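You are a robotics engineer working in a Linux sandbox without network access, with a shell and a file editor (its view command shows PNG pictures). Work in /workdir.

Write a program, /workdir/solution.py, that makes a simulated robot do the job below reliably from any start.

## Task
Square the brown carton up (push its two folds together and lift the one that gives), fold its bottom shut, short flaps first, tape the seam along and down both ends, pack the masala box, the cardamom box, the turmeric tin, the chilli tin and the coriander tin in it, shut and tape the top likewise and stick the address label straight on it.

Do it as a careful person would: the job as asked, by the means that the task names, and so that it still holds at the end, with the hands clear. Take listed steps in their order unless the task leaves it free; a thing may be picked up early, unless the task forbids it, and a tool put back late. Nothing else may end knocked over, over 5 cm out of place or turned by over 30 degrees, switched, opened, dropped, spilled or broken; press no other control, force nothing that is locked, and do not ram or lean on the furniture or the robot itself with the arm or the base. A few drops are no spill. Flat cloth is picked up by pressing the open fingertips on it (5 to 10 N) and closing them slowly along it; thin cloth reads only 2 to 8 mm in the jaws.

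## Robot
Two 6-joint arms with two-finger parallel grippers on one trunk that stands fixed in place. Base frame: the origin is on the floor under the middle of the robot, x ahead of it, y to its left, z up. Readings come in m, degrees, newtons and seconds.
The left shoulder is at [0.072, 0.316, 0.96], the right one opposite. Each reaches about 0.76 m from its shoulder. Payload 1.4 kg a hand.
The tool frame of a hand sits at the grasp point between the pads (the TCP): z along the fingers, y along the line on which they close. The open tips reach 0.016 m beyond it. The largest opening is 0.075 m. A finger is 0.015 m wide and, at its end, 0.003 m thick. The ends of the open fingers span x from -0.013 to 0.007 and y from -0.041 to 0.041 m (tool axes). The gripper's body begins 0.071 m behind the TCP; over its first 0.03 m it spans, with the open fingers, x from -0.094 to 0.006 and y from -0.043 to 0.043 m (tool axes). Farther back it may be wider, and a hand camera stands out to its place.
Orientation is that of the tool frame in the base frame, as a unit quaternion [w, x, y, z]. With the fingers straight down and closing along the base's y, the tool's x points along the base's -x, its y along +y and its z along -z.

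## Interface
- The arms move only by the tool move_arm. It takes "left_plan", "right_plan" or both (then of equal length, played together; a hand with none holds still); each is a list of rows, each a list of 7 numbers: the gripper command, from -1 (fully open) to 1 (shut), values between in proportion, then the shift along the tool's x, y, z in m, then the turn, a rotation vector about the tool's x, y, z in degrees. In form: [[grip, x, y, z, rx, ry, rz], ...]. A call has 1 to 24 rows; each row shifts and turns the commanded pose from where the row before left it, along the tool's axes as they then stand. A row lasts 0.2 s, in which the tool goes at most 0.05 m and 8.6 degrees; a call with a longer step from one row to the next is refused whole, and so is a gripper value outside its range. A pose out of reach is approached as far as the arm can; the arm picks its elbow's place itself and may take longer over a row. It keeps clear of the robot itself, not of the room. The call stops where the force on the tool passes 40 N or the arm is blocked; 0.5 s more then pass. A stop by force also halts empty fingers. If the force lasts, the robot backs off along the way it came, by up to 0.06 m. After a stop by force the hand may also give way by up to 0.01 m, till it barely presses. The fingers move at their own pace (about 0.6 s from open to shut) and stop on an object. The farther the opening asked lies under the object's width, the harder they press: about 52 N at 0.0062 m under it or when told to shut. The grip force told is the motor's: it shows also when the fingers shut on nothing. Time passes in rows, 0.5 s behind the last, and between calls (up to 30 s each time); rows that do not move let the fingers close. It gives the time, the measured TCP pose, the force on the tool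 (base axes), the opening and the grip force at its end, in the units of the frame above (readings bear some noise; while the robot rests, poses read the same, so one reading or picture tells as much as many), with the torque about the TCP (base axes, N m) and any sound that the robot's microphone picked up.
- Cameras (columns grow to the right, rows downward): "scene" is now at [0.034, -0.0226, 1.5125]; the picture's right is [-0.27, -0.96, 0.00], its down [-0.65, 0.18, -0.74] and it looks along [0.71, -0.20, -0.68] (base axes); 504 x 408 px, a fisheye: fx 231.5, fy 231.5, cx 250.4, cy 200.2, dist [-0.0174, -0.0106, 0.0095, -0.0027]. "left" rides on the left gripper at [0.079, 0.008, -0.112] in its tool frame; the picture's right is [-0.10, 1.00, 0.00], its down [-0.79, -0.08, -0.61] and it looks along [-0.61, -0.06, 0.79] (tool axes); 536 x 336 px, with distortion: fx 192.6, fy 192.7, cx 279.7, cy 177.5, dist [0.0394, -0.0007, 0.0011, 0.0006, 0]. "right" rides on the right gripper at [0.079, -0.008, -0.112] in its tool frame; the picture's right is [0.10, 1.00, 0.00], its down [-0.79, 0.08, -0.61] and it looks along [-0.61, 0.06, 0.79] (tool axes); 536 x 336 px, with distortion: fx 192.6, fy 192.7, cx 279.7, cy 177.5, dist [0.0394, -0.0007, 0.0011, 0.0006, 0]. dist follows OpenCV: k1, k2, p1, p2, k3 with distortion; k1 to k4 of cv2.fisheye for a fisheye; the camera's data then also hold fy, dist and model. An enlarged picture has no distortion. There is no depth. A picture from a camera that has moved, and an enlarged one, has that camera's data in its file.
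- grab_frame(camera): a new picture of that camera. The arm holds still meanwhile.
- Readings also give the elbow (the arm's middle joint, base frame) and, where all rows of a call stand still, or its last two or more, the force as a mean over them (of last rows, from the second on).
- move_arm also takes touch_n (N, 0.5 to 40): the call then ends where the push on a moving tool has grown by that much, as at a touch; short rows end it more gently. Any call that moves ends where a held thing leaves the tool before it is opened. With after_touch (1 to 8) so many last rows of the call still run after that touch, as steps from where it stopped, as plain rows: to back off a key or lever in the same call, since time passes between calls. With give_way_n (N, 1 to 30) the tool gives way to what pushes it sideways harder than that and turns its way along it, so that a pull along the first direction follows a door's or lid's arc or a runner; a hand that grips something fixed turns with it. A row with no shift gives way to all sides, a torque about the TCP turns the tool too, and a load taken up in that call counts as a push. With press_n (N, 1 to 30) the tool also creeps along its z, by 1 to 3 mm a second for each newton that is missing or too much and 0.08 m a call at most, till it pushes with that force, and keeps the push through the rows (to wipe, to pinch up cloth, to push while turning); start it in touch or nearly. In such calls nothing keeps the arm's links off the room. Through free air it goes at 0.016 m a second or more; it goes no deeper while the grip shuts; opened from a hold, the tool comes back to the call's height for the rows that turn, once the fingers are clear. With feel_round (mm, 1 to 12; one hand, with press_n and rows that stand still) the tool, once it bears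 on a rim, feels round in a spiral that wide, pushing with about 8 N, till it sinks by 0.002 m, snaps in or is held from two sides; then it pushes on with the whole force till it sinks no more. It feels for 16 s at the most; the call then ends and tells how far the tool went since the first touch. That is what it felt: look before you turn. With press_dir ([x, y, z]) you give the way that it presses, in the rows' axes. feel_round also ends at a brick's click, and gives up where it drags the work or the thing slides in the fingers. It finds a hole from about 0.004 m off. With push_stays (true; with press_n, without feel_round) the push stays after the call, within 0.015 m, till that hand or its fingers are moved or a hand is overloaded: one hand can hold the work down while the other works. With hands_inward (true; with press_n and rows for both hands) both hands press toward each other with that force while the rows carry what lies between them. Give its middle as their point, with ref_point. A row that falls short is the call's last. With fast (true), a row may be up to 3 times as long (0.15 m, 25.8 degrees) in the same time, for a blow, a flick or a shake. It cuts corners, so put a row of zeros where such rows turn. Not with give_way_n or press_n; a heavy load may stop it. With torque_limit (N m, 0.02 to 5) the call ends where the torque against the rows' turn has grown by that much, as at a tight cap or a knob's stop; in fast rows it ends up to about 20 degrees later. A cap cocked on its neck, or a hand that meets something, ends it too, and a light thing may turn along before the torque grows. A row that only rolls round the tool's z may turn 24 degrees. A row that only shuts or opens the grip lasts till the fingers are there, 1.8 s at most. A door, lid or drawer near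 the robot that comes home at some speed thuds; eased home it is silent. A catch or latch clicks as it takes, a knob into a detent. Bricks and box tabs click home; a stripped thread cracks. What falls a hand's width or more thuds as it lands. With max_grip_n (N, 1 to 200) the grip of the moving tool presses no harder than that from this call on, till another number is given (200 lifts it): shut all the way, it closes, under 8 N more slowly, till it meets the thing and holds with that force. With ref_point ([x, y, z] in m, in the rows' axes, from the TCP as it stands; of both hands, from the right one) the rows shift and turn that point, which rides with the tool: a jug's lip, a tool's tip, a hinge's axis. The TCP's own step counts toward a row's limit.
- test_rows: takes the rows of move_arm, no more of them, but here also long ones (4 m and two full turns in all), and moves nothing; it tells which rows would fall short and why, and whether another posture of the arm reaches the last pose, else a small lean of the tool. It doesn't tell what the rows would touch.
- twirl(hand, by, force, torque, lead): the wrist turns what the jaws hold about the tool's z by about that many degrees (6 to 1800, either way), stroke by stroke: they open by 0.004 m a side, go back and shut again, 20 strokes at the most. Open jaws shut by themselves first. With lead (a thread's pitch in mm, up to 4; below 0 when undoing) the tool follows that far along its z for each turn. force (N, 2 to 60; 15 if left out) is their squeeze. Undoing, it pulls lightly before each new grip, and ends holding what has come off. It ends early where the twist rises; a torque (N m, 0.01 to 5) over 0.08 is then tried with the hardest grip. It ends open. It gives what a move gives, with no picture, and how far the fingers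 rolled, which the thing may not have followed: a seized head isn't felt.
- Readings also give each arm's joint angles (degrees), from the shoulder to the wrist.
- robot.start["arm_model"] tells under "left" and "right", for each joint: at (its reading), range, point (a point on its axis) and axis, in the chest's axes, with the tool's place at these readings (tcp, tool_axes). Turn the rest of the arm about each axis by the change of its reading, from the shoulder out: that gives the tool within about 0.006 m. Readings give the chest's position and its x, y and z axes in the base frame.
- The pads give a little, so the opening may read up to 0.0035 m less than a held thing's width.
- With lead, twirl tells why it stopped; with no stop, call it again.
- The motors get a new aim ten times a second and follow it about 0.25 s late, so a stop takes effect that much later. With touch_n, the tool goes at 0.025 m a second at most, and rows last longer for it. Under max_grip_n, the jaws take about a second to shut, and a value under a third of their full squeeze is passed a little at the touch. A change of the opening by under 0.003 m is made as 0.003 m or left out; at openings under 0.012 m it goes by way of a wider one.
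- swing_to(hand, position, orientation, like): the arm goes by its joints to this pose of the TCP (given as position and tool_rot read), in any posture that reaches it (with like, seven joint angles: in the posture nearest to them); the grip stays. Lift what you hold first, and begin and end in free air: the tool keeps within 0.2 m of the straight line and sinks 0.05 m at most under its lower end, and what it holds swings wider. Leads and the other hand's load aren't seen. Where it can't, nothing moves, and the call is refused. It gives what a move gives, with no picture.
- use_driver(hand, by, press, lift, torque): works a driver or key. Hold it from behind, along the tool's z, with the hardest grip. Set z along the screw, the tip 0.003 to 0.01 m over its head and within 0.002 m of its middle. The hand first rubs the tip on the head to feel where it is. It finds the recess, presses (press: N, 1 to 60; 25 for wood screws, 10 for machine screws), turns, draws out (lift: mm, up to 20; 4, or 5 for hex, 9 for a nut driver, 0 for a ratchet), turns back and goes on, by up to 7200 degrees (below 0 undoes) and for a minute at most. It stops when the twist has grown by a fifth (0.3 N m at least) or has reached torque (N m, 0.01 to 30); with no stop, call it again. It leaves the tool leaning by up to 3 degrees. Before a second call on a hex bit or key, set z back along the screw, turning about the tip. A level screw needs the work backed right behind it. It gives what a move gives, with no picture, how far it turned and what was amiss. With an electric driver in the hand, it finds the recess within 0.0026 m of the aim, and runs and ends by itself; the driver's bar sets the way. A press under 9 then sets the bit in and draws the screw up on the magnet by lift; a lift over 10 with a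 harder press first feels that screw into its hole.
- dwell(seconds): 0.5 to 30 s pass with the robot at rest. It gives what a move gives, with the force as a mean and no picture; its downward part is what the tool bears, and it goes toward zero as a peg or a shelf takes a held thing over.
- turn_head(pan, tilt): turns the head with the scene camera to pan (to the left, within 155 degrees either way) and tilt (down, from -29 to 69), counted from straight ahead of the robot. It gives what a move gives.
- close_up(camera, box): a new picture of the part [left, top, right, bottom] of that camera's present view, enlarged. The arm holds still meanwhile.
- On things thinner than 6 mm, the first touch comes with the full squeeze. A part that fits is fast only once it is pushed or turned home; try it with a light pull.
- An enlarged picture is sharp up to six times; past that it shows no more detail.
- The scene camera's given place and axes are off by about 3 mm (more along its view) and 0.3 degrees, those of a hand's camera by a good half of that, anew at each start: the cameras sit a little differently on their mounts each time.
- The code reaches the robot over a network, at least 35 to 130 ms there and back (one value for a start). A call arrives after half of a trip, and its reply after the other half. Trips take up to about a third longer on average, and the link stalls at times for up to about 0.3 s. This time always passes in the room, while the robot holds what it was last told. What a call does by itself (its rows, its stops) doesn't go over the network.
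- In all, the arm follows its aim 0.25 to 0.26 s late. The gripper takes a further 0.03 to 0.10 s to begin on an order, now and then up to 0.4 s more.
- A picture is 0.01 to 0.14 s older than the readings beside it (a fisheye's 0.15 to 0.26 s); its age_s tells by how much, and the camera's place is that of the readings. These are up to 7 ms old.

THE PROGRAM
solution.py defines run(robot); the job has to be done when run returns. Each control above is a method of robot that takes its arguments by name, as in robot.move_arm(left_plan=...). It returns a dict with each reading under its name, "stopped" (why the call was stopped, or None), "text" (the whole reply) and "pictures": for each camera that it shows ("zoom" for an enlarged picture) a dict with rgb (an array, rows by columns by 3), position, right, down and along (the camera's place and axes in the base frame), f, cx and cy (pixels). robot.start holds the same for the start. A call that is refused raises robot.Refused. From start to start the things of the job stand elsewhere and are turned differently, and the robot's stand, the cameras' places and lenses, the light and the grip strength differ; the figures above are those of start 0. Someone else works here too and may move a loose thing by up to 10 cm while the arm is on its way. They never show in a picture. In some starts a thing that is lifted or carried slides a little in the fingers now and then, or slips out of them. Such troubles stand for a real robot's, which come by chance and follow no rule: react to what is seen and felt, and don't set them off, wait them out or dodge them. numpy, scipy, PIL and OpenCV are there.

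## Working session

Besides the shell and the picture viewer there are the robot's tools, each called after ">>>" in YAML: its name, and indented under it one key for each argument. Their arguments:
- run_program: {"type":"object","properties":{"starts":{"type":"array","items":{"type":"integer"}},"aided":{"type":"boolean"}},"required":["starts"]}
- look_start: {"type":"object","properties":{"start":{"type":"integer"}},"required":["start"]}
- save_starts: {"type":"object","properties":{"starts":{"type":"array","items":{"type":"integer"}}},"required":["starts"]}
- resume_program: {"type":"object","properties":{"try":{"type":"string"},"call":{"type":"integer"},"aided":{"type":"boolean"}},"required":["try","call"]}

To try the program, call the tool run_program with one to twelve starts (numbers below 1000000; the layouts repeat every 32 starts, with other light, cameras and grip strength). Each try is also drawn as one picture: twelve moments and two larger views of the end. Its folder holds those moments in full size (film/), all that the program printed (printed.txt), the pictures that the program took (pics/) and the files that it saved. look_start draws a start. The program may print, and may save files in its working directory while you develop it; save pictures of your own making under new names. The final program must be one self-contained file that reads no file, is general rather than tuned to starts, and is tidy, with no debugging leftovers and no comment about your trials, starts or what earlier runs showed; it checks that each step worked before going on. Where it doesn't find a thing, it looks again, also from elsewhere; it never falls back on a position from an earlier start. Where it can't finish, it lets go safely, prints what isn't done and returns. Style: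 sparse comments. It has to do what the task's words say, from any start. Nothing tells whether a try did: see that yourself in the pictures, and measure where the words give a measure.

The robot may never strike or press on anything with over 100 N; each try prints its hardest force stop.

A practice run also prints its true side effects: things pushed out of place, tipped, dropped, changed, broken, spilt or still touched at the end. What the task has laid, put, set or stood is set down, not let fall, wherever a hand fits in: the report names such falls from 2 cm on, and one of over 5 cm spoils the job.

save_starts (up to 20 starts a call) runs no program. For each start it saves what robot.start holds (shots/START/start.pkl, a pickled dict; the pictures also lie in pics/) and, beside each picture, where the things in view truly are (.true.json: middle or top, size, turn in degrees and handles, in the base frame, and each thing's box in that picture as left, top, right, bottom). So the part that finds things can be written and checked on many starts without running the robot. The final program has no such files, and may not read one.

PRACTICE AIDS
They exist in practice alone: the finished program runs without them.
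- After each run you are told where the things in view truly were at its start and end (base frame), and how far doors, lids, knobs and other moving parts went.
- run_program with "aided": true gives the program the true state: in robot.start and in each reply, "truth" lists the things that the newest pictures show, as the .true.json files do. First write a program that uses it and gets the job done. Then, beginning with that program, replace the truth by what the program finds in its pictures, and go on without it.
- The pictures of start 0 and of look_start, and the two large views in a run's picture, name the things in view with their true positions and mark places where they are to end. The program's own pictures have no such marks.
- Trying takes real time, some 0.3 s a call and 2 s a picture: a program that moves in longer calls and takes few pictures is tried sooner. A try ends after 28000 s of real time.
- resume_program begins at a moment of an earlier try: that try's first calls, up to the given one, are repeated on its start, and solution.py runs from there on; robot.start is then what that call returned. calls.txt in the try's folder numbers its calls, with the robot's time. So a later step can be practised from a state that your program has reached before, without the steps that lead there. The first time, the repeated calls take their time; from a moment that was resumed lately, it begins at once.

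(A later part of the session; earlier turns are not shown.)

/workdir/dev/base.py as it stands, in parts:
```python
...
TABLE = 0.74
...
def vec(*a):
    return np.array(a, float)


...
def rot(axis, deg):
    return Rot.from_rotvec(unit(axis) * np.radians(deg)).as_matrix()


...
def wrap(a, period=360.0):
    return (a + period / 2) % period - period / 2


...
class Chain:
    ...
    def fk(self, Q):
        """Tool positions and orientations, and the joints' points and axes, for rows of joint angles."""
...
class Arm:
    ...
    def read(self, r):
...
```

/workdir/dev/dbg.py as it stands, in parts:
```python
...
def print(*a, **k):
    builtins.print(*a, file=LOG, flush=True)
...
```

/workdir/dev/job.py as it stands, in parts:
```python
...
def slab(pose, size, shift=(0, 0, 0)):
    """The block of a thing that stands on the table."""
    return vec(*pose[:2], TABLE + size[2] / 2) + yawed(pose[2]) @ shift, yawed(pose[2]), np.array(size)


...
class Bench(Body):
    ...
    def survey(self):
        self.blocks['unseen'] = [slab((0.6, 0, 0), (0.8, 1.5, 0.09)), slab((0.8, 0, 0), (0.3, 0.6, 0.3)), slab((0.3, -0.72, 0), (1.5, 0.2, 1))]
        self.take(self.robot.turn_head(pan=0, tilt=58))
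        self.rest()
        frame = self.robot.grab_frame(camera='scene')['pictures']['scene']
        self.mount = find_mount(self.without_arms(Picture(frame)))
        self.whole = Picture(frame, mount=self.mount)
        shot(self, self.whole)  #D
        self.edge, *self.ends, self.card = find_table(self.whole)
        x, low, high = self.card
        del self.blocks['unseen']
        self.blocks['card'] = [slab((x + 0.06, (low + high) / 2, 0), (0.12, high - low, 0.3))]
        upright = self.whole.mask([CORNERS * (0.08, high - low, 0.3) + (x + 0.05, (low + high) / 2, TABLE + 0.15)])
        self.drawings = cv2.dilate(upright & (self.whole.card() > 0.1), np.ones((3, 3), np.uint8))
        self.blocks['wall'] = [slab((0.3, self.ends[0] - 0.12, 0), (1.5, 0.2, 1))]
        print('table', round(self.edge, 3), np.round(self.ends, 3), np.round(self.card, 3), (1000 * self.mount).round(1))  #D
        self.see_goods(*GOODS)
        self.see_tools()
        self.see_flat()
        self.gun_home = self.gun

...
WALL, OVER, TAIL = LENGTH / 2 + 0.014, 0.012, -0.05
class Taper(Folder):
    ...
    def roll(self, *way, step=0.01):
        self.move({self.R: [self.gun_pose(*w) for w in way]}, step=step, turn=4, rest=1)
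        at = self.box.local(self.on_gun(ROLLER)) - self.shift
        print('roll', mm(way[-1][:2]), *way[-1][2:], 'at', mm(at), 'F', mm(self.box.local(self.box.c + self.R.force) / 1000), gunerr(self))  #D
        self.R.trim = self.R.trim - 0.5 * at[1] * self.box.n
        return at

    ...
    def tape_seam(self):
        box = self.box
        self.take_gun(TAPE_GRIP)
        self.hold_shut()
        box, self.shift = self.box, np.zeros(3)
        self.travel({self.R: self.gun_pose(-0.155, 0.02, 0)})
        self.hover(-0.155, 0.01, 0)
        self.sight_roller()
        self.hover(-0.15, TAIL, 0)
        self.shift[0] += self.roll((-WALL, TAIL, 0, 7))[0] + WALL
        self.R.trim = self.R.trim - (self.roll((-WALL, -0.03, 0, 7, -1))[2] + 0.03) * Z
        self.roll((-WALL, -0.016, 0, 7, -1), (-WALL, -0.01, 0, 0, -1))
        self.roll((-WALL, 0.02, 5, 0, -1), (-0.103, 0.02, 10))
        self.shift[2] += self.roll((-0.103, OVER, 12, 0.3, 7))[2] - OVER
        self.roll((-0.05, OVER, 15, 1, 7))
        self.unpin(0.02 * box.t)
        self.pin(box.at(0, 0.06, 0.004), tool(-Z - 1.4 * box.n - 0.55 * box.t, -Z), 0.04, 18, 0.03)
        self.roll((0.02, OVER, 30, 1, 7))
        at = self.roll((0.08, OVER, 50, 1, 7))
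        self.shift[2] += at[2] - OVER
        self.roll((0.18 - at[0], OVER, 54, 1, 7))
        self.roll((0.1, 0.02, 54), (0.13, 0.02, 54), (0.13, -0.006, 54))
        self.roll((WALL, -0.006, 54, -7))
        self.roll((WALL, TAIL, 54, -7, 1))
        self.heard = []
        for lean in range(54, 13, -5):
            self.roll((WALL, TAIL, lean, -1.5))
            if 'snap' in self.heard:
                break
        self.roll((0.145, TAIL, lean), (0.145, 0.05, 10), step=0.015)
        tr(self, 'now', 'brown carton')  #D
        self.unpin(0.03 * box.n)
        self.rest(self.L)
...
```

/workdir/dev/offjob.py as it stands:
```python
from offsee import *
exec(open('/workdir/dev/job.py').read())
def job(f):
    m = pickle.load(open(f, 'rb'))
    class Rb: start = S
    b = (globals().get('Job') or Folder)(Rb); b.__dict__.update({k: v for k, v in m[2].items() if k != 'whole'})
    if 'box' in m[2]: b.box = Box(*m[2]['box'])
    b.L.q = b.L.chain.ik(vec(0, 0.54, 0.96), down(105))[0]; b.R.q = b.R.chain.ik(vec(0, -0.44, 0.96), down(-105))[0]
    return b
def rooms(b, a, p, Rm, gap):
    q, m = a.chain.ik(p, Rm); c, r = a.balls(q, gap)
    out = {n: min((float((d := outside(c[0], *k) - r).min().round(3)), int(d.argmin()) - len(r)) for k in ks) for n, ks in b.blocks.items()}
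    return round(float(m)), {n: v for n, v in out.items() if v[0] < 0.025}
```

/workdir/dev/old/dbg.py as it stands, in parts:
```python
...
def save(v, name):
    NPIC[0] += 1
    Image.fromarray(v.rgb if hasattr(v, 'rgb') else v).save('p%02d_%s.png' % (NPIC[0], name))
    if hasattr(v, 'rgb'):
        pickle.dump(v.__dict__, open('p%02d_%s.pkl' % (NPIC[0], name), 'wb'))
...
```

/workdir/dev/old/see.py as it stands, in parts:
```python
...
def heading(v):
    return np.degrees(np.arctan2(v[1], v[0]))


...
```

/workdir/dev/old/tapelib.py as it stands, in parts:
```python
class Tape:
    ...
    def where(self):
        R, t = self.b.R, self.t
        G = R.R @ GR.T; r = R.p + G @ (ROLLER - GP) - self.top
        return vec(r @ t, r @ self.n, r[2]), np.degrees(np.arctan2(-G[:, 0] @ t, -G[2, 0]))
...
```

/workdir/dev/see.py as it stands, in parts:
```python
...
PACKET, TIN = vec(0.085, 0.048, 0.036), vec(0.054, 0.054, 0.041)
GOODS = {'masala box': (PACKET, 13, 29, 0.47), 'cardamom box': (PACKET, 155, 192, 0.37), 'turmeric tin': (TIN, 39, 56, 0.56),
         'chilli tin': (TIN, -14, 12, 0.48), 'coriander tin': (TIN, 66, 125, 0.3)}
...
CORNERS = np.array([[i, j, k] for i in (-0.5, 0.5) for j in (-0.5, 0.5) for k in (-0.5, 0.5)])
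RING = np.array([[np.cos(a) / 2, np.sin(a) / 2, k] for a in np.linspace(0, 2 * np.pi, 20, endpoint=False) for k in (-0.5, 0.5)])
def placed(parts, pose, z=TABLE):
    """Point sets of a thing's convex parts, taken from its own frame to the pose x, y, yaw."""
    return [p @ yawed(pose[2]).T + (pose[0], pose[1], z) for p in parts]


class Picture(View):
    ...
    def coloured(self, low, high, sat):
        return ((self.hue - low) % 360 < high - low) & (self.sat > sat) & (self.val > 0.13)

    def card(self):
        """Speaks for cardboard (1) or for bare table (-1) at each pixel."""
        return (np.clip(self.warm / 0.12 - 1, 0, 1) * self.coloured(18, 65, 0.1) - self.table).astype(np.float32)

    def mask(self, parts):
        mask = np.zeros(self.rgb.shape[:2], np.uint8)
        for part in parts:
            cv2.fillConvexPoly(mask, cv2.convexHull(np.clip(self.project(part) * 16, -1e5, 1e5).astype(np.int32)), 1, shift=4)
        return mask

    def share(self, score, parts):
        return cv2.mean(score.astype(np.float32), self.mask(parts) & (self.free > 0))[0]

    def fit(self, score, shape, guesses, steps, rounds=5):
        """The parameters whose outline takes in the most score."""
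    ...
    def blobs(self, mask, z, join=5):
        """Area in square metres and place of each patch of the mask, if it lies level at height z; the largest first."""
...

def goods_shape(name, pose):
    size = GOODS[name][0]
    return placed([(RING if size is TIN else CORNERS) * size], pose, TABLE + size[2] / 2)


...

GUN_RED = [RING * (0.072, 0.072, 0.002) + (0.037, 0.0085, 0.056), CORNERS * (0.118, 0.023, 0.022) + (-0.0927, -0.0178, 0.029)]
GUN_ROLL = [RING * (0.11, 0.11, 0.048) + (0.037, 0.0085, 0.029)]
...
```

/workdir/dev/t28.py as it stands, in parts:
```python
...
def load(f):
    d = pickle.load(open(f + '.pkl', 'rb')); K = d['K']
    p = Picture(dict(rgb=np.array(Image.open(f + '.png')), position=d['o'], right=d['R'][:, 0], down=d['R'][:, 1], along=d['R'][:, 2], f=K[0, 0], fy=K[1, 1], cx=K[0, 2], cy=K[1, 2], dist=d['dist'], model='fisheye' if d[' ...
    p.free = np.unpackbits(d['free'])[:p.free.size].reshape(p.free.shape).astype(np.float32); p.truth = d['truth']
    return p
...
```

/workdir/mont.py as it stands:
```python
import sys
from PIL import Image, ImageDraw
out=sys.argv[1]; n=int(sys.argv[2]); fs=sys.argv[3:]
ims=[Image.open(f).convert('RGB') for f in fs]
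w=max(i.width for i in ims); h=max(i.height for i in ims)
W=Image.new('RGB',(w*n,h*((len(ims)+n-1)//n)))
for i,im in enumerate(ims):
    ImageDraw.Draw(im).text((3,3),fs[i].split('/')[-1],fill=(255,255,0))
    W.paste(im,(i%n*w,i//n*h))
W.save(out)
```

```bash
cd /workdir; ls shots | head -40 | tr '\n' ' '; ls shots/1 shots/1/pics; grep -rhl leaflet shots --include=*.json | head -3; python3 - <<'E'
import pickle, glob
for f in glob.glob('/workdir/runs/07*/p*.pkl'):
    for t in pickle.load(open(f, 'rb')).get('truth') or []:
        if 'leaflet' in t['name']: print(f[14:], t); break
E
```

```text
0 1 10 11 12 13 14 15 16 17 18 19 2 20 21 22 23 24 25 26 27 28 29 3 30 31 4 5 6 7 8 9 shots/1:
pics
start.pkl

shots/1/pics:
000_left.json
000_left.png
000_left.true.json
000_right.json
000_right.png
000_right.true.json
000_scene.json
000_scene.png
000_scene.true.json
070_start34/p008_pick.pkl {'name': 'leaflet', 'centre': [0.818, 0.068, 0.873], 'size': [0.42, 0.193, 0.265], 'yaw': -101.0, 'tilt': 0, 'foot_top_z': [0.74, 1.005]}
070_start41/p008_pick.pkl {'name': 'leaflet', 'centre': [0.734, -0.065, 0.873], 'size': [0.42, 0.193, 0.265], 'yaw': -96.0, 'tilt': 0, 'foot_top_z': [0.74, 1.005]}
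070_start41/p007_pick.pkl {'name': 'leaflet', 'centre': [0.734, -0.065, 0.873], 'size': [0.42, 0.193, 0.265], 'yaw': -96.0, 'tilt': 0, 'foot_top_z': [0.74, 1.005]}
070_start56/p008_pick.pkl {'name': 'leaflet', 'centre': [0.772, 0.06, 0.873], 'size': [0.42, 0.193, 0.265], 'yaw': -88.0, 'tilt': 0, 'foot_top_z': [0.74, 1.005]}
```

```bash
cd /workdir/dev; python3 - <<'E'
s = open('job.py').read()
s = s.replace("""        self.blocks['card'] = [slab((x + 0.06, (low + high) / 2, 0), (0.12, high - low, 0.3))]
""", """        self.blocks['card'] = [(vec(x, (low + high) / 2, TABLE) + rot(Y, 20) @ (0.06, 0, 0.15), rot(Y, 20), vec(0.12, high - low, 0.3))]
""")
s = s.replace("""        self.shift[0] += self.roll((-WALL, TAIL, 0, 7))[0] + WALL
        self.R.trim = self.R.trim - (self.roll((-WALL, -0.03, 0, 7, -1))[2] + 0.03) * Z
        self.roll((-WALL, -0.016, 0, 7, -1), (-WALL, -0.01, 0, 0, -1))
        self.roll((-WALL, 0.02, 5, 0, -1), (-0.103, 0.02, 10))
""", """        self.roll((-WALL, TAIL, 0, 9))
        self.R.trim = self.R.trim - (self.roll((-WALL, -0.03, 0, 9, -1))[2] + 0.03) * Z
        self.roll((-WALL, -0.016, 0, 9, -1), (-WALL, -0.01, 0, 1, -1))
        self.roll((-WALL, 0.017, 5, 0, -1), (-0.103, 0.017, 10))
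""")
s = s.replace("""        self.roll((0.1, 0.02, 54), (0.13, 0.02, 54), (0.13, -0.006, 54))
        self.roll((WALL, -0.006, 54, -7))
        self.roll((WALL, TAIL, 54, -7, 1))
""", """        self.roll((0.1, 0.018, 54), (0.132, 0.018, 54), (0.132, -0.014, 54, 0, 2))
        self.roll((WALL, -0.014, 54, -7, 2))
        self.roll((WALL, TAIL, 54, -7, 3))
""")
open('job.py', 'w').write(s)
E
./upto shut_top
```

```text
(no output)
```

>>> resume_program:
  try: "078_start56"
  call: 279
  aided: true

```text
start 56: the program ran to its end; ended at 1023 s after 208 calls; force stops 0; side effects: none; picture: runs/079_start56/film.png
truly, at the start (base frame, m): masala box middle [0.337, 0.451, 0.758], turned 41.0 degrees; brown carton inside top [0.366, 0.141, 0.818], turned -104.0 degrees; cardamom box middle [0.614, 0.327, 0.758], turned -95.0 degrees; turmeric tin middle [0.431, 0.306, 0.76], turned -154.0 degrees; chilli tin middle [0.251, 0.238, 0.76], turned -153.0 degrees; coriander tin middle [0.609, 0.196, 0.76], turned 167.0 degrees; address label middle [0.268, -0.523, 0.815], turned -61.0 degrees; brown carton back bottom flap middle [0.287, 0.006, 0.751], turned to 0.0 degrees (shut 90.0, open 0.0); brown carton back wall middle [0.373, -0.016, 0.751], turned to 178.0 degrees (shut 90.0, open 0.0); brown carton left bottom flap middle [0.336, 0.184, 0.748], turned to 0.0 degrees (shut 90.0, open 0.0); brown carton front bottom flap middle [0.323, 0.151, 0.742], turned to 0.0 degrees (shut 90.0, open 0.0); brown carton back top flap middle [0.459, -0.037, 0.751], turned to 0.0 degrees (shut 90.0, open 0.0); brown carton left wall middle [0.418, 0.164, 0.748], turned to 2.0 degrees (shut 90.0, open 0.0); brown carton front top flap middle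 [0.496, 0.108, 0.742], turned to 0.0 degrees (shut 90.0, open 0.0); brown carton left top flap middle [0.5, 0.143, 0.748], turned to 0.0 degrees (shut 90.0, open 0.0); red tape gun middle [0.388, -0.331, 0.769], turned 2.0 degrees
truly, at the end (base frame, m): brown carton middle [0.504, 0.118, 0.792], turned -32.0 degrees; cardamom box middle [0.523, 0.046, 0.765], turned 146.0 degrees; coriander tin middle [0.447, 0.072, 0.767], turned 134.0 degrees; address label middle [0.268, -0.523, 0.815], turned -61.0 degrees; label feeder middle [0.291, -0.51, 0.777], turned -61.0 degrees
truly, parts that move: brown carton back bottom flap turns from 90 (shut) to 0 (open) degrees: 0 at the start, 0 to 90.5 on the way, 90.2 at the end; brown carton back wall turns from 90 (shut) to 0 (open) degrees: 178 at the start, 92.6 to 178 on the way, 92.6 at the end; brown carton left bottom flap turns from 90 (shut) to 0 (open) degrees: 0 at the start, 0 to 96.5 on the way, 90 at the end; brown carton front bottom flap turns from 90 (shut) to 0 (open) degrees: 0 at the start, 0 to 90.5 on the way, 90.2 at the end; brown carton back top flap turns from 90 (shut) to 0 (open) degrees: 0 at the start, -76.3 to 89.1 on the way, 44.9 at the end; brown carton left wall turns from 90 (shut) to 0 (open) degrees: 2 at the start, 2 to 87.4 on the way, 87.4 at the end; brown carton front top flap turns from 90 (shut) to 0 (open) degrees: 0 at the start, -72.9 to 85.1 on the way, 44.1 at the end; brown carton left top flap turns from 90 (shut) to 0 (open) degrees: 0 at the start, -88.5 to 118.3 on the way, 88.6 at the end
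```

```bash
/workdir/lg 079
```

```text
#### /workdir/runs/079_start56
resumed after tape_seam 0.0031
seen box 445,12 149,0,90,90,90,90 err -1,1 0.8 90
 clamp l t637 481,95,869 e 15,6,-2 F 8,9,-4 gap 55.1
 clamp r t637 396,-51,888 e 1,-22,-21 F -8,-13,3 gap 0.0
 T: bc 493,82,866/152/90
slack -0.004502625289912132
 T: bc 495,82,909/151/90
 T: bc 383,103,913/174/94
 T: bc 481,81,871/-77/97
 rolled l t648 482,140,866 e 5,-2,7 F -6,0,1 gap 55.1
 rolled r t648 427,-122,859 e 1,1,-4 F 5,0,-2 gap 0.0
 T: bbf=90 bc 474,84,854/-101/93 fbf=90 lbf=95 rbf=94
 flap r t666 341,32,986 e 2,0,3 F 0,0,-2 gap 3.0
 T: bbf=90 bc 476,83,858/-70/93 fbf=90 lbf=95 rbf=94 rtf=-8
 set r t674 538,-35,920 e 9,2,19 F -3,-5,16 gap 2.3
 T: bbf=90 bc 488,89,803/-35/90 fbf=90 lbf=94 rbf=93 rtf=10
seen box 443,25 145,0,-1,0,-2,10 err 2,-3 0.4 90
== turn_over @307 t=685 cpu=3
== true_tube2 @308 t=686 cpu=3
 spread l t705 519,143,869 e -1,-10,11 F -5,-1,6 gap 0.0
 spread r t705 364,-86,868 e 8,10,7 F 0,0,7 gap 0.0
 T: bbf=90 bc 480,93,792/-33/90 btf=-76 fbf=90 ftf=-73
 spread l t721 288,119,864 e 5,-3,3 F 0,0,5 gap 0.0
 spread r t721 572,-89,860 e 2,5,2 F -3,1,4 gap 0.0
 T: bc 474,95,792/-34/90 btf=-37 lbf=94 ltf=-88 rbf=92 rtf=-84
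seen box 438,29 147,0,-47,-35,-35,-40 err 4,-1 0.4 90
== spread_flaps @330 t=741 cpu=5
seen box 439,29 148,0,-47,-35,-35,-40 err 4,0 0.5 90
hover masala box 20 5 3 2
 grip l t749 339,459,769 e 4,0,1 F 0,-1,1 gap 47.2
 T: masala box 457,-5,872/-32/5
 put l t763 471,-31,782 e 2,-2,11 F -1,2,7 gap 47.2
 T: bc 481,95,793/-33/90 masala box 473,-19,766/-33/0
 inside masala box [ 2. 10. 2.] -1 0
seen box 444,29 149,0,-47,-35,-35,-39 err 5,-2 1.5 90
hover cardamom box 8 -1 2 2
 grip l t787 620,329,772 e 1,1,4 F 0,0,2 gap 50.2
 put l t795 551,330,770 e -2,0,7 F 6,1,9 gap 50.2
hover cardamom box 20 -1 -2 -1
 grip l t806 552,330,771 e -1,1,3 F -3,0,1 gap 46.9
 T: cardamom box 491,38,869/148/7
 put l t819 514,27,782 e 4,0,10 F -2,2,8 gap 46.9
 T: bc 491,109,792/-31/90 cardamom box 513,40,765/147/0
 inside cardamom box [ 3. -4. 1.] -2 0
seen box 455,42 150,0,-47,-34,-35,-39 err 4,-1 0.8 90
hover turmeric tin 4 2 1 0
 grip l t841 434,378,768 e 3,-1,0 F 0,0,2 gap 52.5
 T: turmeric tin 392,57,877/175/6
 put l t854 374,55,778 e -1,4,7 F 0,0,8 gap 52.5
 T: bc 491,109,792/-31/90 turmeric tin 371,64,768/174/0
 inside turmeric tin [6. 9. 4.] 24 0
seen box 455,42 150,0,-47,-34,-35,-39 err 4,-1 0.8 90
hover chilli tin 4 9 2 0
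 grip l t874 256,516,768 e 1,1,-1 F 0,-1,2 gap 52.8
 T: chilli tin 419,99,881/-131/6
 put l t889 404,111,782 e -4,3,9 F -4,0,12 gap 52.1
 T: bc 502,121,792/-31/90 chilli tin 405,118,768/-129/0
 inside chilli tin [ 8. -9. 4.] 81 0
seen box 466,54 150,0,-47,-31,-36,-39 err 4,-1 0.8 90
hover coriander tin 16 3 4 0
 grip l t910 461,480,768 e 3,1,0 F 0,0,2 gap 52.1
 T: coriander tin 450,71,878/136/2
 put l t923 449,64,778 e -1,1,2 F 0,-1,3 gap 52.1
 T: bc 502,121,792/-31/90 coriander tin 446,74,767/135/6
 inside coriander tin [5. 7. 3.] -15 6
seen box 467,54 150,0,-47,-31,-36,-39 err 4,-1 0.5 90
== pack @448 t=936 cpu=14
 T: bc 502,121,792/-31/90 btf=-37 lbf=90 ltf=118 rbf=90 rtf=113
short [([ 0.057, -0.009, -0.019]), ([-0.06 , -0.012, -0.02 ])]
 T: bc 502,121,792/-31/90 btf=-37 ftf=-35 lbf=90 ltf=61 rtf=58
 T: bbf=90 bc 502,121,792/-31/90 btf=-37 ftf=-35 ltf=94 rbf=90 rtf=91
 long l t986 502,76,896 e -4,0,8 F -3,4,5 gap 0.0
 long r t986 496,0,856 e -1,-3,3 F -2,0,5 gap 0.0
 T: bbf=90 bc 502,121,792/-31/90 btf=-37 ftf=47 ltf=95 rbf=90 rtf=91
 T: bc 503,117,792/-32/90 btf=-37 fbf=90 ftf=68 ltf=89 rbf=90 rtf=87
 shut l t1006 500,64,860 e -3,-14,20 F -2,-2,7 gap 0.0
 shut r t1006 455,28,858 e 18,16,17 F 2,2,6 gap 0.0
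 T: bbf=90 bc 504,118,792/-32/90 btf=89 fbf=90 ftf=85 ltf=90 rtf=90
seen box 466,52 148,0,90,90,45,42 err 3,-1 -0.0 90
== shut_top @487 t=1023 cpu=15
```

```bash
cd /workdir/runs/079_start56; ls p0*.png | tr '\n' ' '; python3 /workdir/mont.py /tmp/a.png 3 p007_*.png p009_*.png p016_*.png p020*.png p024*.png p026*.png
```

```text
p001_see_box.png p002_see_box.png p003_see_box.png p004_see_goods.png p005_see_box.png p006_pick.png p007_pack_one.png p008_see_goods.png p009_see_box.png p010_pick.png p011_pick.png p012_pack_one.png p013_see_goods.png p014_see_box.png p015_pick.png p016_pack_one.png p017_see_goods.png p018_see_box.png p019_pick.png p020_pack_one.png p021_see_goods.png p022_see_box.png p023_pick.png p024_pack_one.png p025_see_box.png p026_see_box.png 
```

View /tmp/a.png

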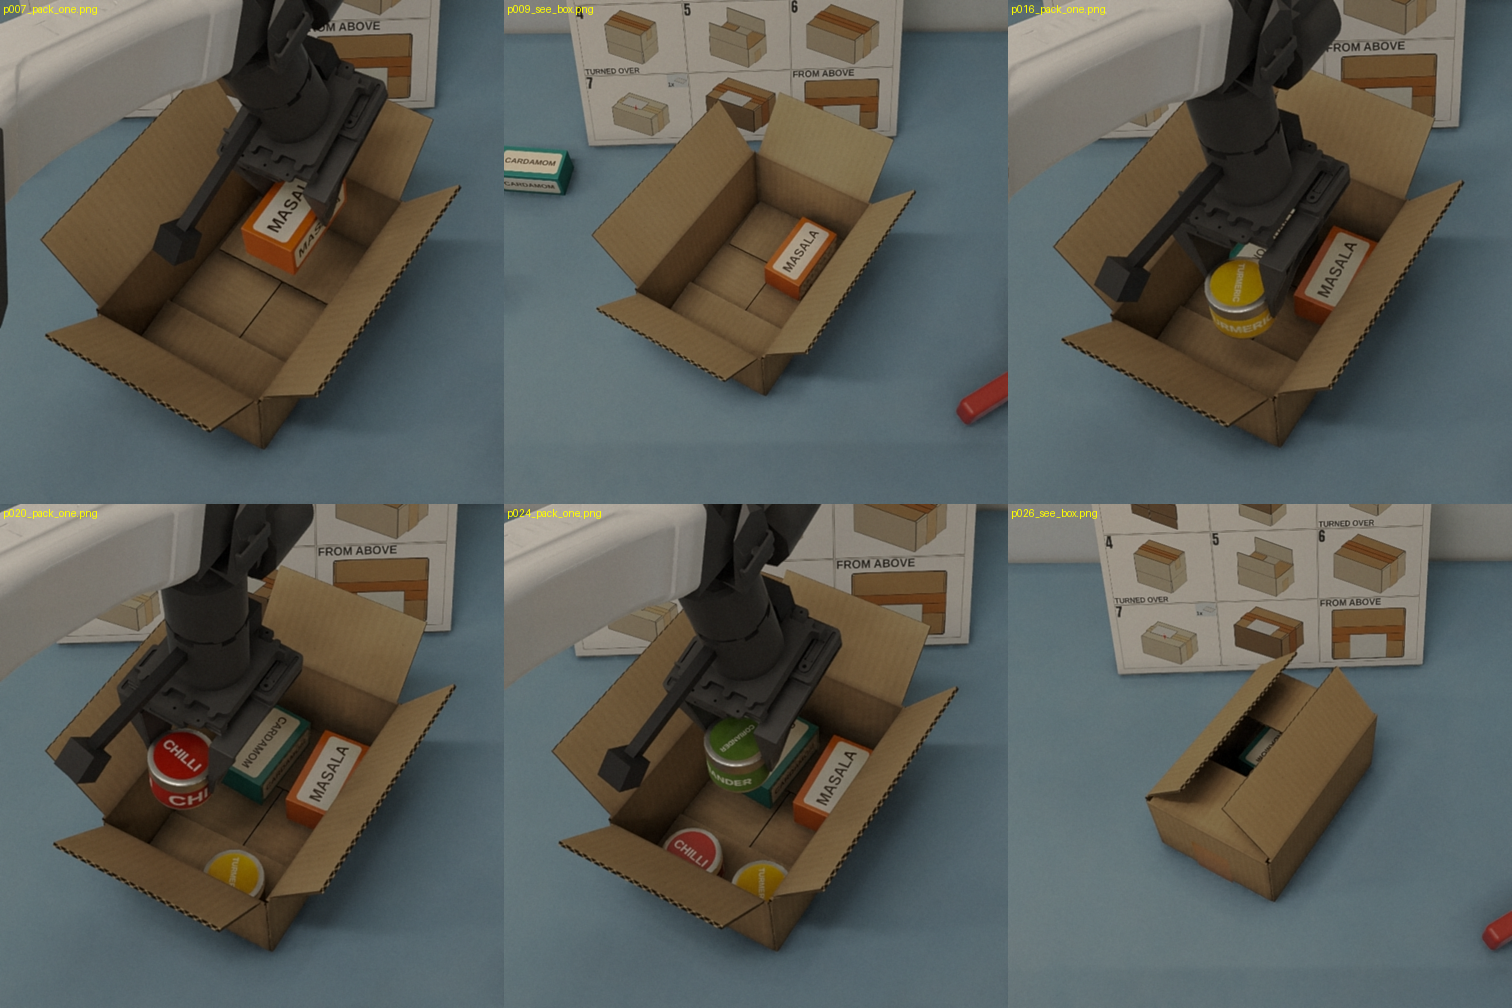

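```bash
cd /workdir/dev; python3 - <<'E'
s = open('see.py').read()
a = s.index('def goods_shape'); b = s.index('GUN_RED =')
s = s[:a] + '''def goods_shape(name, pose, base=TABLE):
    size = GOODS[name][0]
    return placed([(RING if size is TIN else CORNERS) * size], pose, base + size[2] / 2)


def find_goods(pic, name, where, base=TABLE):
    """Pose of a packet or tin that is upright at that height, at a place that where accepts."""
    size, *colour = GOODS[name]
    own = pic.coloured(*colour)
    score = np.where(own, 2, 0.7 * (pic.val > 0.3) - 1.4 * pic.table - 0.8 * (pic.card() > 0.5))
    found = []
    for area, p in [k for k in pic.blobs(own, base + 0.025, 9) if 0.0002 < k[0] < 0.009 and where(k[1])][:4]:
        guesses = [(*p[:2], a) for a in (range(0, 180, 15) if size is PACKET else [0])]
        pose = pic.fit(score, lambda x: goods_shape(name, x, base), guesses, (0.008, 0.008, 10 * (size is PACKET)))
        found.append((pic.share(score, goods_shape(name, pose, base)), pose))
    fits, pose = max(found, key=lambda k: k[0], default=(0, None))
    return pose if fits > 0.45 else None


''' + s[b:]
open('see.py', 'w').write(s)
E
cat t28.py; cat > t33.py <<'E'
from t28 import *
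import sys
for f in sorted(glob.glob('/workdir/runs/%s*/p*_pack_one.pkl' % sys.argv[1])):
    p = load(f[:-4]); d = pickle.load(open(f, 'rb')); tp = L.chain.fk(d['q'][0][None])[0][0]
    t = min((t for t in d['truth'] if t['name'] in GOODS), key=lambda t: np.linalg.norm(t['centre'] - tp)); name = t['name']
    seen = find_goods(p, name, lambda q: np.linalg.norm((q - tp)[:2]) < 0.06, tp[2] - 0.028)
    print(f[14:], name, (1000 * (t['centre'] - tp)).round(), seen is not None and ((1000 * (seen[:2] - t['centre'][:2])).round(), round(wrap(seen[2] - t['yaw'], 180))))
for f in sorted(glob.glob('/workdir/runs/%s*/p*_see_box.pkl' % sys.argv[1])):
    p = load(f[:-4]); d = pickle.load(open(f, 'rb'))
    for t in d['truth']:
        if t['name'] in GOODS and t['centre'][1] < 0.15:
            name = t['name']
            seen = find_goods(p, name, lambda q: abs(q[1] - 0.05) < 0.12 and q[0] < 0.6, TABLE + 0.007)
            print(f[14:], name, seen is not None and ((1000 * (seen[:2] - t['centre'][:2])).round(), round(wrap(seen[2] - t['yaw'], 180))))
E
python3 t33.py 079
```

```text
from offjob import *
from PIL import Image
def load(f):
    d = pickle.load(open(f + '.pkl', 'rb')); K = d['K']
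    p = Picture(dict(rgb=np.array(Image.open(f + '.png')), position=d['o'], right=d['R'][:, 0], down=d['R'][:, 1], along=d['R'][:, 2], f=K[0, 0], fy=K[1, 1], cx=K[0, 2], cy=K[1, 2], dist=d['dist'], model='fisheye' if d['fisheye'] else 'pin'), d['blue'])
    p.free = np.unpackbits(d['free'])[:p.free.size].reshape(p.free.shape).astype(np.float32); p.truth = d['truth']
    return p
if __name__ == '__main__':
  ims = []
  for f in sorted(glob.glob('/workdir/runs/068*/p*_see_box.png')):
    whole = load(f.rsplit('/', 1)[0] + '/p001_stages'); pic = load(f[:-4])
    x, low, high = find_table(whole)[3]
    m = whole.mask([CORNERS * (0.12, high - low, 0.3) + (x + 0.06, (low + high) / 2, TABLE + 0.15)]) & (whole.card() > 0.1)
    m[whole.on_plane(np.stack(np.meshgrid(np.arange(504), np.arange(408)), -1), TABLE)[..., 0] < x] = 0
    pic.ignore(whole, cv2.dilate(m, np.ones((3, 3), np.uint8)))
    t0 = time.time(); pose = find_box(pic, vec(*BENCH), UPSIDE_RIM, (0, 0, 0, 0)); print(f, pose, time.time() - t0)
    im = (pic.rgb * (0.5 + 0.5 * pic.free[..., None])).astype(np.uint8)
    if pose is not None: draw(im, pic, box_shape(pose, UPSIDE_RIM))
    ims.append(im)
  Image.fromarray(np.hstack(ims)).save('/tmp/a.png')
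079_start56/p007_pack_one.pkl masala box [ -4.  11. -16.] (array([-29.,   1.]), -85)
079_start56/p012_pack_one.pkl cardamom box [ -2.  11. -17.] (array([-2., 10.]), 8)
079_start56/p016_pack_one.pkl turmeric tin [ -3.   8. -10.] (array([1., 0.]), 5)
079_start56/p020_pack_one.pkl chilli tin [-2.  8. -9.] (array([2., 2.]), -49)
079_start56/p024_pack_one.pkl coriander tin [-5. 10. -9.] (array([ 1., -1.]), 44)
079_start56/p009_see_box.pkl masala box False
079_start56/p014_see_box.pkl masala box (array([3., 2.]), 2)
079_start56/p014_see_box.pkl cardamom box (array([7., 6.]), 1)
079_start56/p018_see_box.pkl masala box (array([2., 2.]), 1)
079_start56/p018_see_box.pkl cardamom box (array([7., 8.]), 2)
079_start56/p018_see_box.pkl turmeric tin (array([19.,  3.]), 6)
079_start56/p022_see_box.pkl masala box (array([2., 2.]), 1)
079_start56/p022_see_box.pkl cardamom box (array([3., 1.]), 2)
079_start56/p022_see_box.pkl turmeric tin False
079_start56/p022_see_box.pkl chilli tin (array([-3.,  1.]), -51)
079_start56/p025_see_box.pkl masala box (array([4., 2.]), 1)
079_start56/p025_see_box.pkl cardamom box (array([-0.,  1.]), 1)
079_start56/p025_see_box.pkl turmeric tin False
079_start56/p025_see_box.pkl chilli tin (array([-3., -1.]), -51)
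079_start56/p025_see_box.pkl coriander tin (array([26.,  2.]), 45)
079_start56/p026_see_box.pkl masala box False
079_start56/p026_see_box.pkl cardamom box False
079_start56/p026_see_box.pkl turmeric tin False
079_start56/p026_see_box.pkl chilli tin False
079_start56/p026_see_box.pkl coriander tin False
```

```bash
cd /workdir/dev; cat > t34.py <<'E'
from t28 import *
ims = []
for f in ('p007_pack_one', 'p012_pack_one', 'p025_see_box'):
    p = load('/workdir/runs/079_start56/' + f)
    out = (p.rgb * 0.5 * (0.4 + 0.6 * p.free[..., None])).astype(np.uint8)
    for name, c in zip(GOODS, ((255, 128, 0), (0, 255, 255), (255, 255, 0), (255, 0, 0), (0, 255, 0))): out[p.coloured(*GOODS[name][1:])] = c
    ims.append(out)
    m = p.coloured(13, 33, 0.47)
    H = np.histogram2d(p.hue[m], p.sat[m], [np.arange(13, 34, 2), np.arange(0.45, 1.01, 0.05)])[0]
    print(f); print(H.astype(int))
Image.fromarray(np.hstack(ims)).save('/tmp/a.png')
E
python3 t34.py
```

```text
p007_pack_one
[[   0    0    0    0    0    0    0    0    0    0    0]
 [   0    0    0    0    0    0    0    0    0    0    0]
 [   2    2    2   10    2    0    0    0    2    0    0]
 [   5    4    6   12   22   11    8   25  178   25    7]
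 [   4   24   19   45  110   74   66  109  713   44   45]
 [  44   70  106  111  130   85   26   90   55   55   43]
 [ 249  211  300  154  200  409   34   69   83   85   94]
 [2588  984 1601  925   51    5    0    1   13   53  190]
 [5350 1713 1071  447   95    0    0    0    0    0   16]
 [2030 1392  227  230   35    1    0    0    0    0    0]]
p012_pack_one
[[   0    0    0    0    0    0    0    0    0    0    0]
 [   0    0    0    0    0    0    0    0    0    0    0]
 [   0    0    0    2   28   51    8   21  182    0    0]
 [   7   11   10   17   52  110   76   99  375   82    0]
 [  19   30   44   48   74  255  201  132  127   84   24]
 [  32   47   52   59  115  129  108   78   51   54   26]
 [ 380  275  172   92  200  432    8    1    2    8   65]
 [2655 1762 1710  238   50   12    0    0    0    0    0]
 [4027 2860 2051  241   11    0    0    0    0    0    0]
 [1922 1570  481  242   13    0    0    0    0    0    0]]
p025_see_box
[[   1    2    3    7    0    0    0    0    0    0    0]
 [   1    3    7    1    1    0    0    0    0    0    0]
 [   4    5    4    0    0    2    7   70   87    0    0]
 [   2   13    2    4    8   17   16   44   36    0    0]
 [   9   12   12   13   31   26   21    4    0    0    0]
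 [  30   38   38   52   81   81   29    2    0    0    0]
 [  63   83   66  157  509  436  100   22   14    7    0]
 [ 413  832  265  198  100    6    1    0    1    5    0]
 [1040 3005  392   24    7    0    0    0    0    0    0]
 [ 907 1371  287   41    5    0    0    0    0    0    0]]
```

View /tmp/a.png

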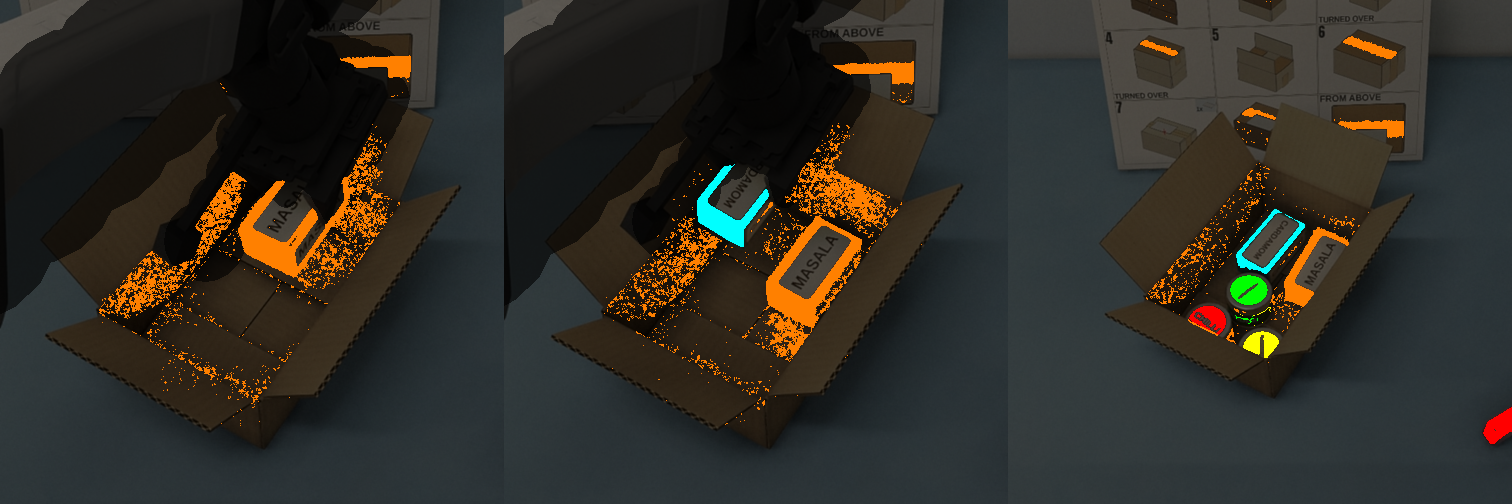

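```bash
cd /workdir/dev; python3 - <<'E'
s = open('see.py').read()
a = s.index('def find_goods'); b = s.index('GUN_RED =')
s = s[:a] + '''def goods_colour(pic, name):
    """Its own colour, and what speaks for or against it at each pixel."""
    own = pic.coloured(*GOODS[name][1:]) & ~(pic.coloured(24, 39, 0) & (pic.sat < 0.66))
    return own, np.where(own, 2, 0.7 * (pic.val > 0.3) - 1.4 * pic.table - 1.2 * (pic.card() > 0.5))


def find_goods(pic, name, where):
    """Pose of a packet or tin that stands on the table at a place that where accepts."""
    (own, score), packet = goods_colour(pic, name), GOODS[name][0] is PACKET
    found = []
    for area, p in [k for k in pic.blobs(own, TABLE + 0.025, 9) if 0.0002 < k[0] < 0.009 and where(k[1])][:4]:
        guesses = [(*p[:2], a) for a in (range(0, 180, 15) if packet else [0])]
        pose = pic.fit(score, lambda x: goods_shape(name, x), guesses, (0.008, 0.008, 10 * packet))
        found.append((pic.share(score, goods_shape(name, pose)), pose))
    fits, pose = max(found, key=lambda k: k[0], default=(0, None))
    return pose if fits > 0.45 else None


def find_held(pic, name, near, base):
    score = goods_colour(pic, name)[1]
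    guesses = [near + (x, y, 0) for x in (-0.012, 0, 0.012) for y in (-0.012, 0, 0.012)]
    pose = pic.fit(score, lambda x: goods_shape(name, x, base), guesses, (0.005, 0.005, 0), 3)
    return pose if pic.share(score, goods_shape(name, pose, base)) > 0.45 else None


''' + s[b:]
open('see.py', 'w').write(s)
E
cat > t33.py <<'E'
from t28 import *
import sys
for f in sorted(glob.glob('/workdir/runs/%s*/p*_pack_one.pkl' % sys.argv[1])):
    p = load(f[:-4]); d = pickle.load(open(f, 'rb')); tp, Q = (v[0] for v in L.chain.fk(d['q'][0][None])[:2])
    t = min((t for t in d['truth'] if t['name'] in GOODS), key=lambda t: np.linalg.norm(t['centre'] - tp)); name = t['name']
    seen = find_held(p, name, vec(*tp[:2], heading(Q[:, 1]) + 90), tp[2] - 0.031)
    print(f[14:], name, (1000 * (t['centre'] - tp)).round(), seen is not None and ((1000 * (seen[:2] - t['centre'][:2])).round(), round(wrap(seen[2] - t['yaw'], 180))))
for f in sorted(glob.glob('/workdir/runs/%s*/p*_see_box.pkl' % sys.argv[1]))[2:]:
    p = load(f[:-4]); d = pickle.load(open(f, 'rb'))
    m = p.mask([CORNERS * (0.24, 0.2, 0.1) + (0.45, 0.04, 0.79)])
    print(f[14:], [round(1e4 * sum(a for a, q in p.blobs(goods_colour(p, n)[0] & (m > 0), TABLE + 0.04, 3)[:1]), 1) for n in GOODS])
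E
python3 t33.py 079; grep -n "find_goods" t2*.py off*.py | head
```

```text
079_start56/p007_pack_one.pkl masala box [ -4.  11. -16.] (array([-3.,  0.]), -1)
079_start56/p012_pack_one.pkl cardamom box [ -2.  11. -17.] (array([2., 9.]), 0)
079_start56/p016_pack_one.pkl turmeric tin [ -3.   8. -10.] (array([3., 1.]), -25)
079_start56/p020_pack_one.pkl chilli tin [-2.  8. -9.] (array([4., 3.]), -79)
079_start56/p024_pack_one.pkl coriander tin [-5. 10. -9.] (array([3., 0.]), 14)
079_start56/p003_see_box.pkl [0.0, 0.0, 0.0, 0.0, 0.0]
079_start56/p005_see_box.pkl [0.0, 0.0, 0.0, 0.0, 0.0]
079_start56/p009_see_box.pkl [np.float64(24.2), 0.0, 0.0, 0.0, 0.0]
079_start56/p014_see_box.pkl [np.float64(17.2), np.float64(18.8), 0.0, 0.0, 0.0]
079_start56/p018_see_box.pkl [np.float64(17.0), np.float64(18.7), np.float64(9.4), 0.0, 0.0]
079_start56/p022_see_box.pkl [np.float64(14.7), np.float64(18.8), np.float64(7.7), np.float64(8.0), 0.0]
079_start56/p025_see_box.pkl [np.float64(15.1), np.float64(14.5), np.float64(7.9), np.float64(8.1), np.float64(12.9)]
079_start56/p026_see_box.pkl [0.0, 0.0, 0.0, 0.0, 0.0]
t24.py:10:        e = [np.median([find_goods(l, k, where)[:2] - T[k]['centre'][:2] for k in GOODS if 'tin' in k], 0)]
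```

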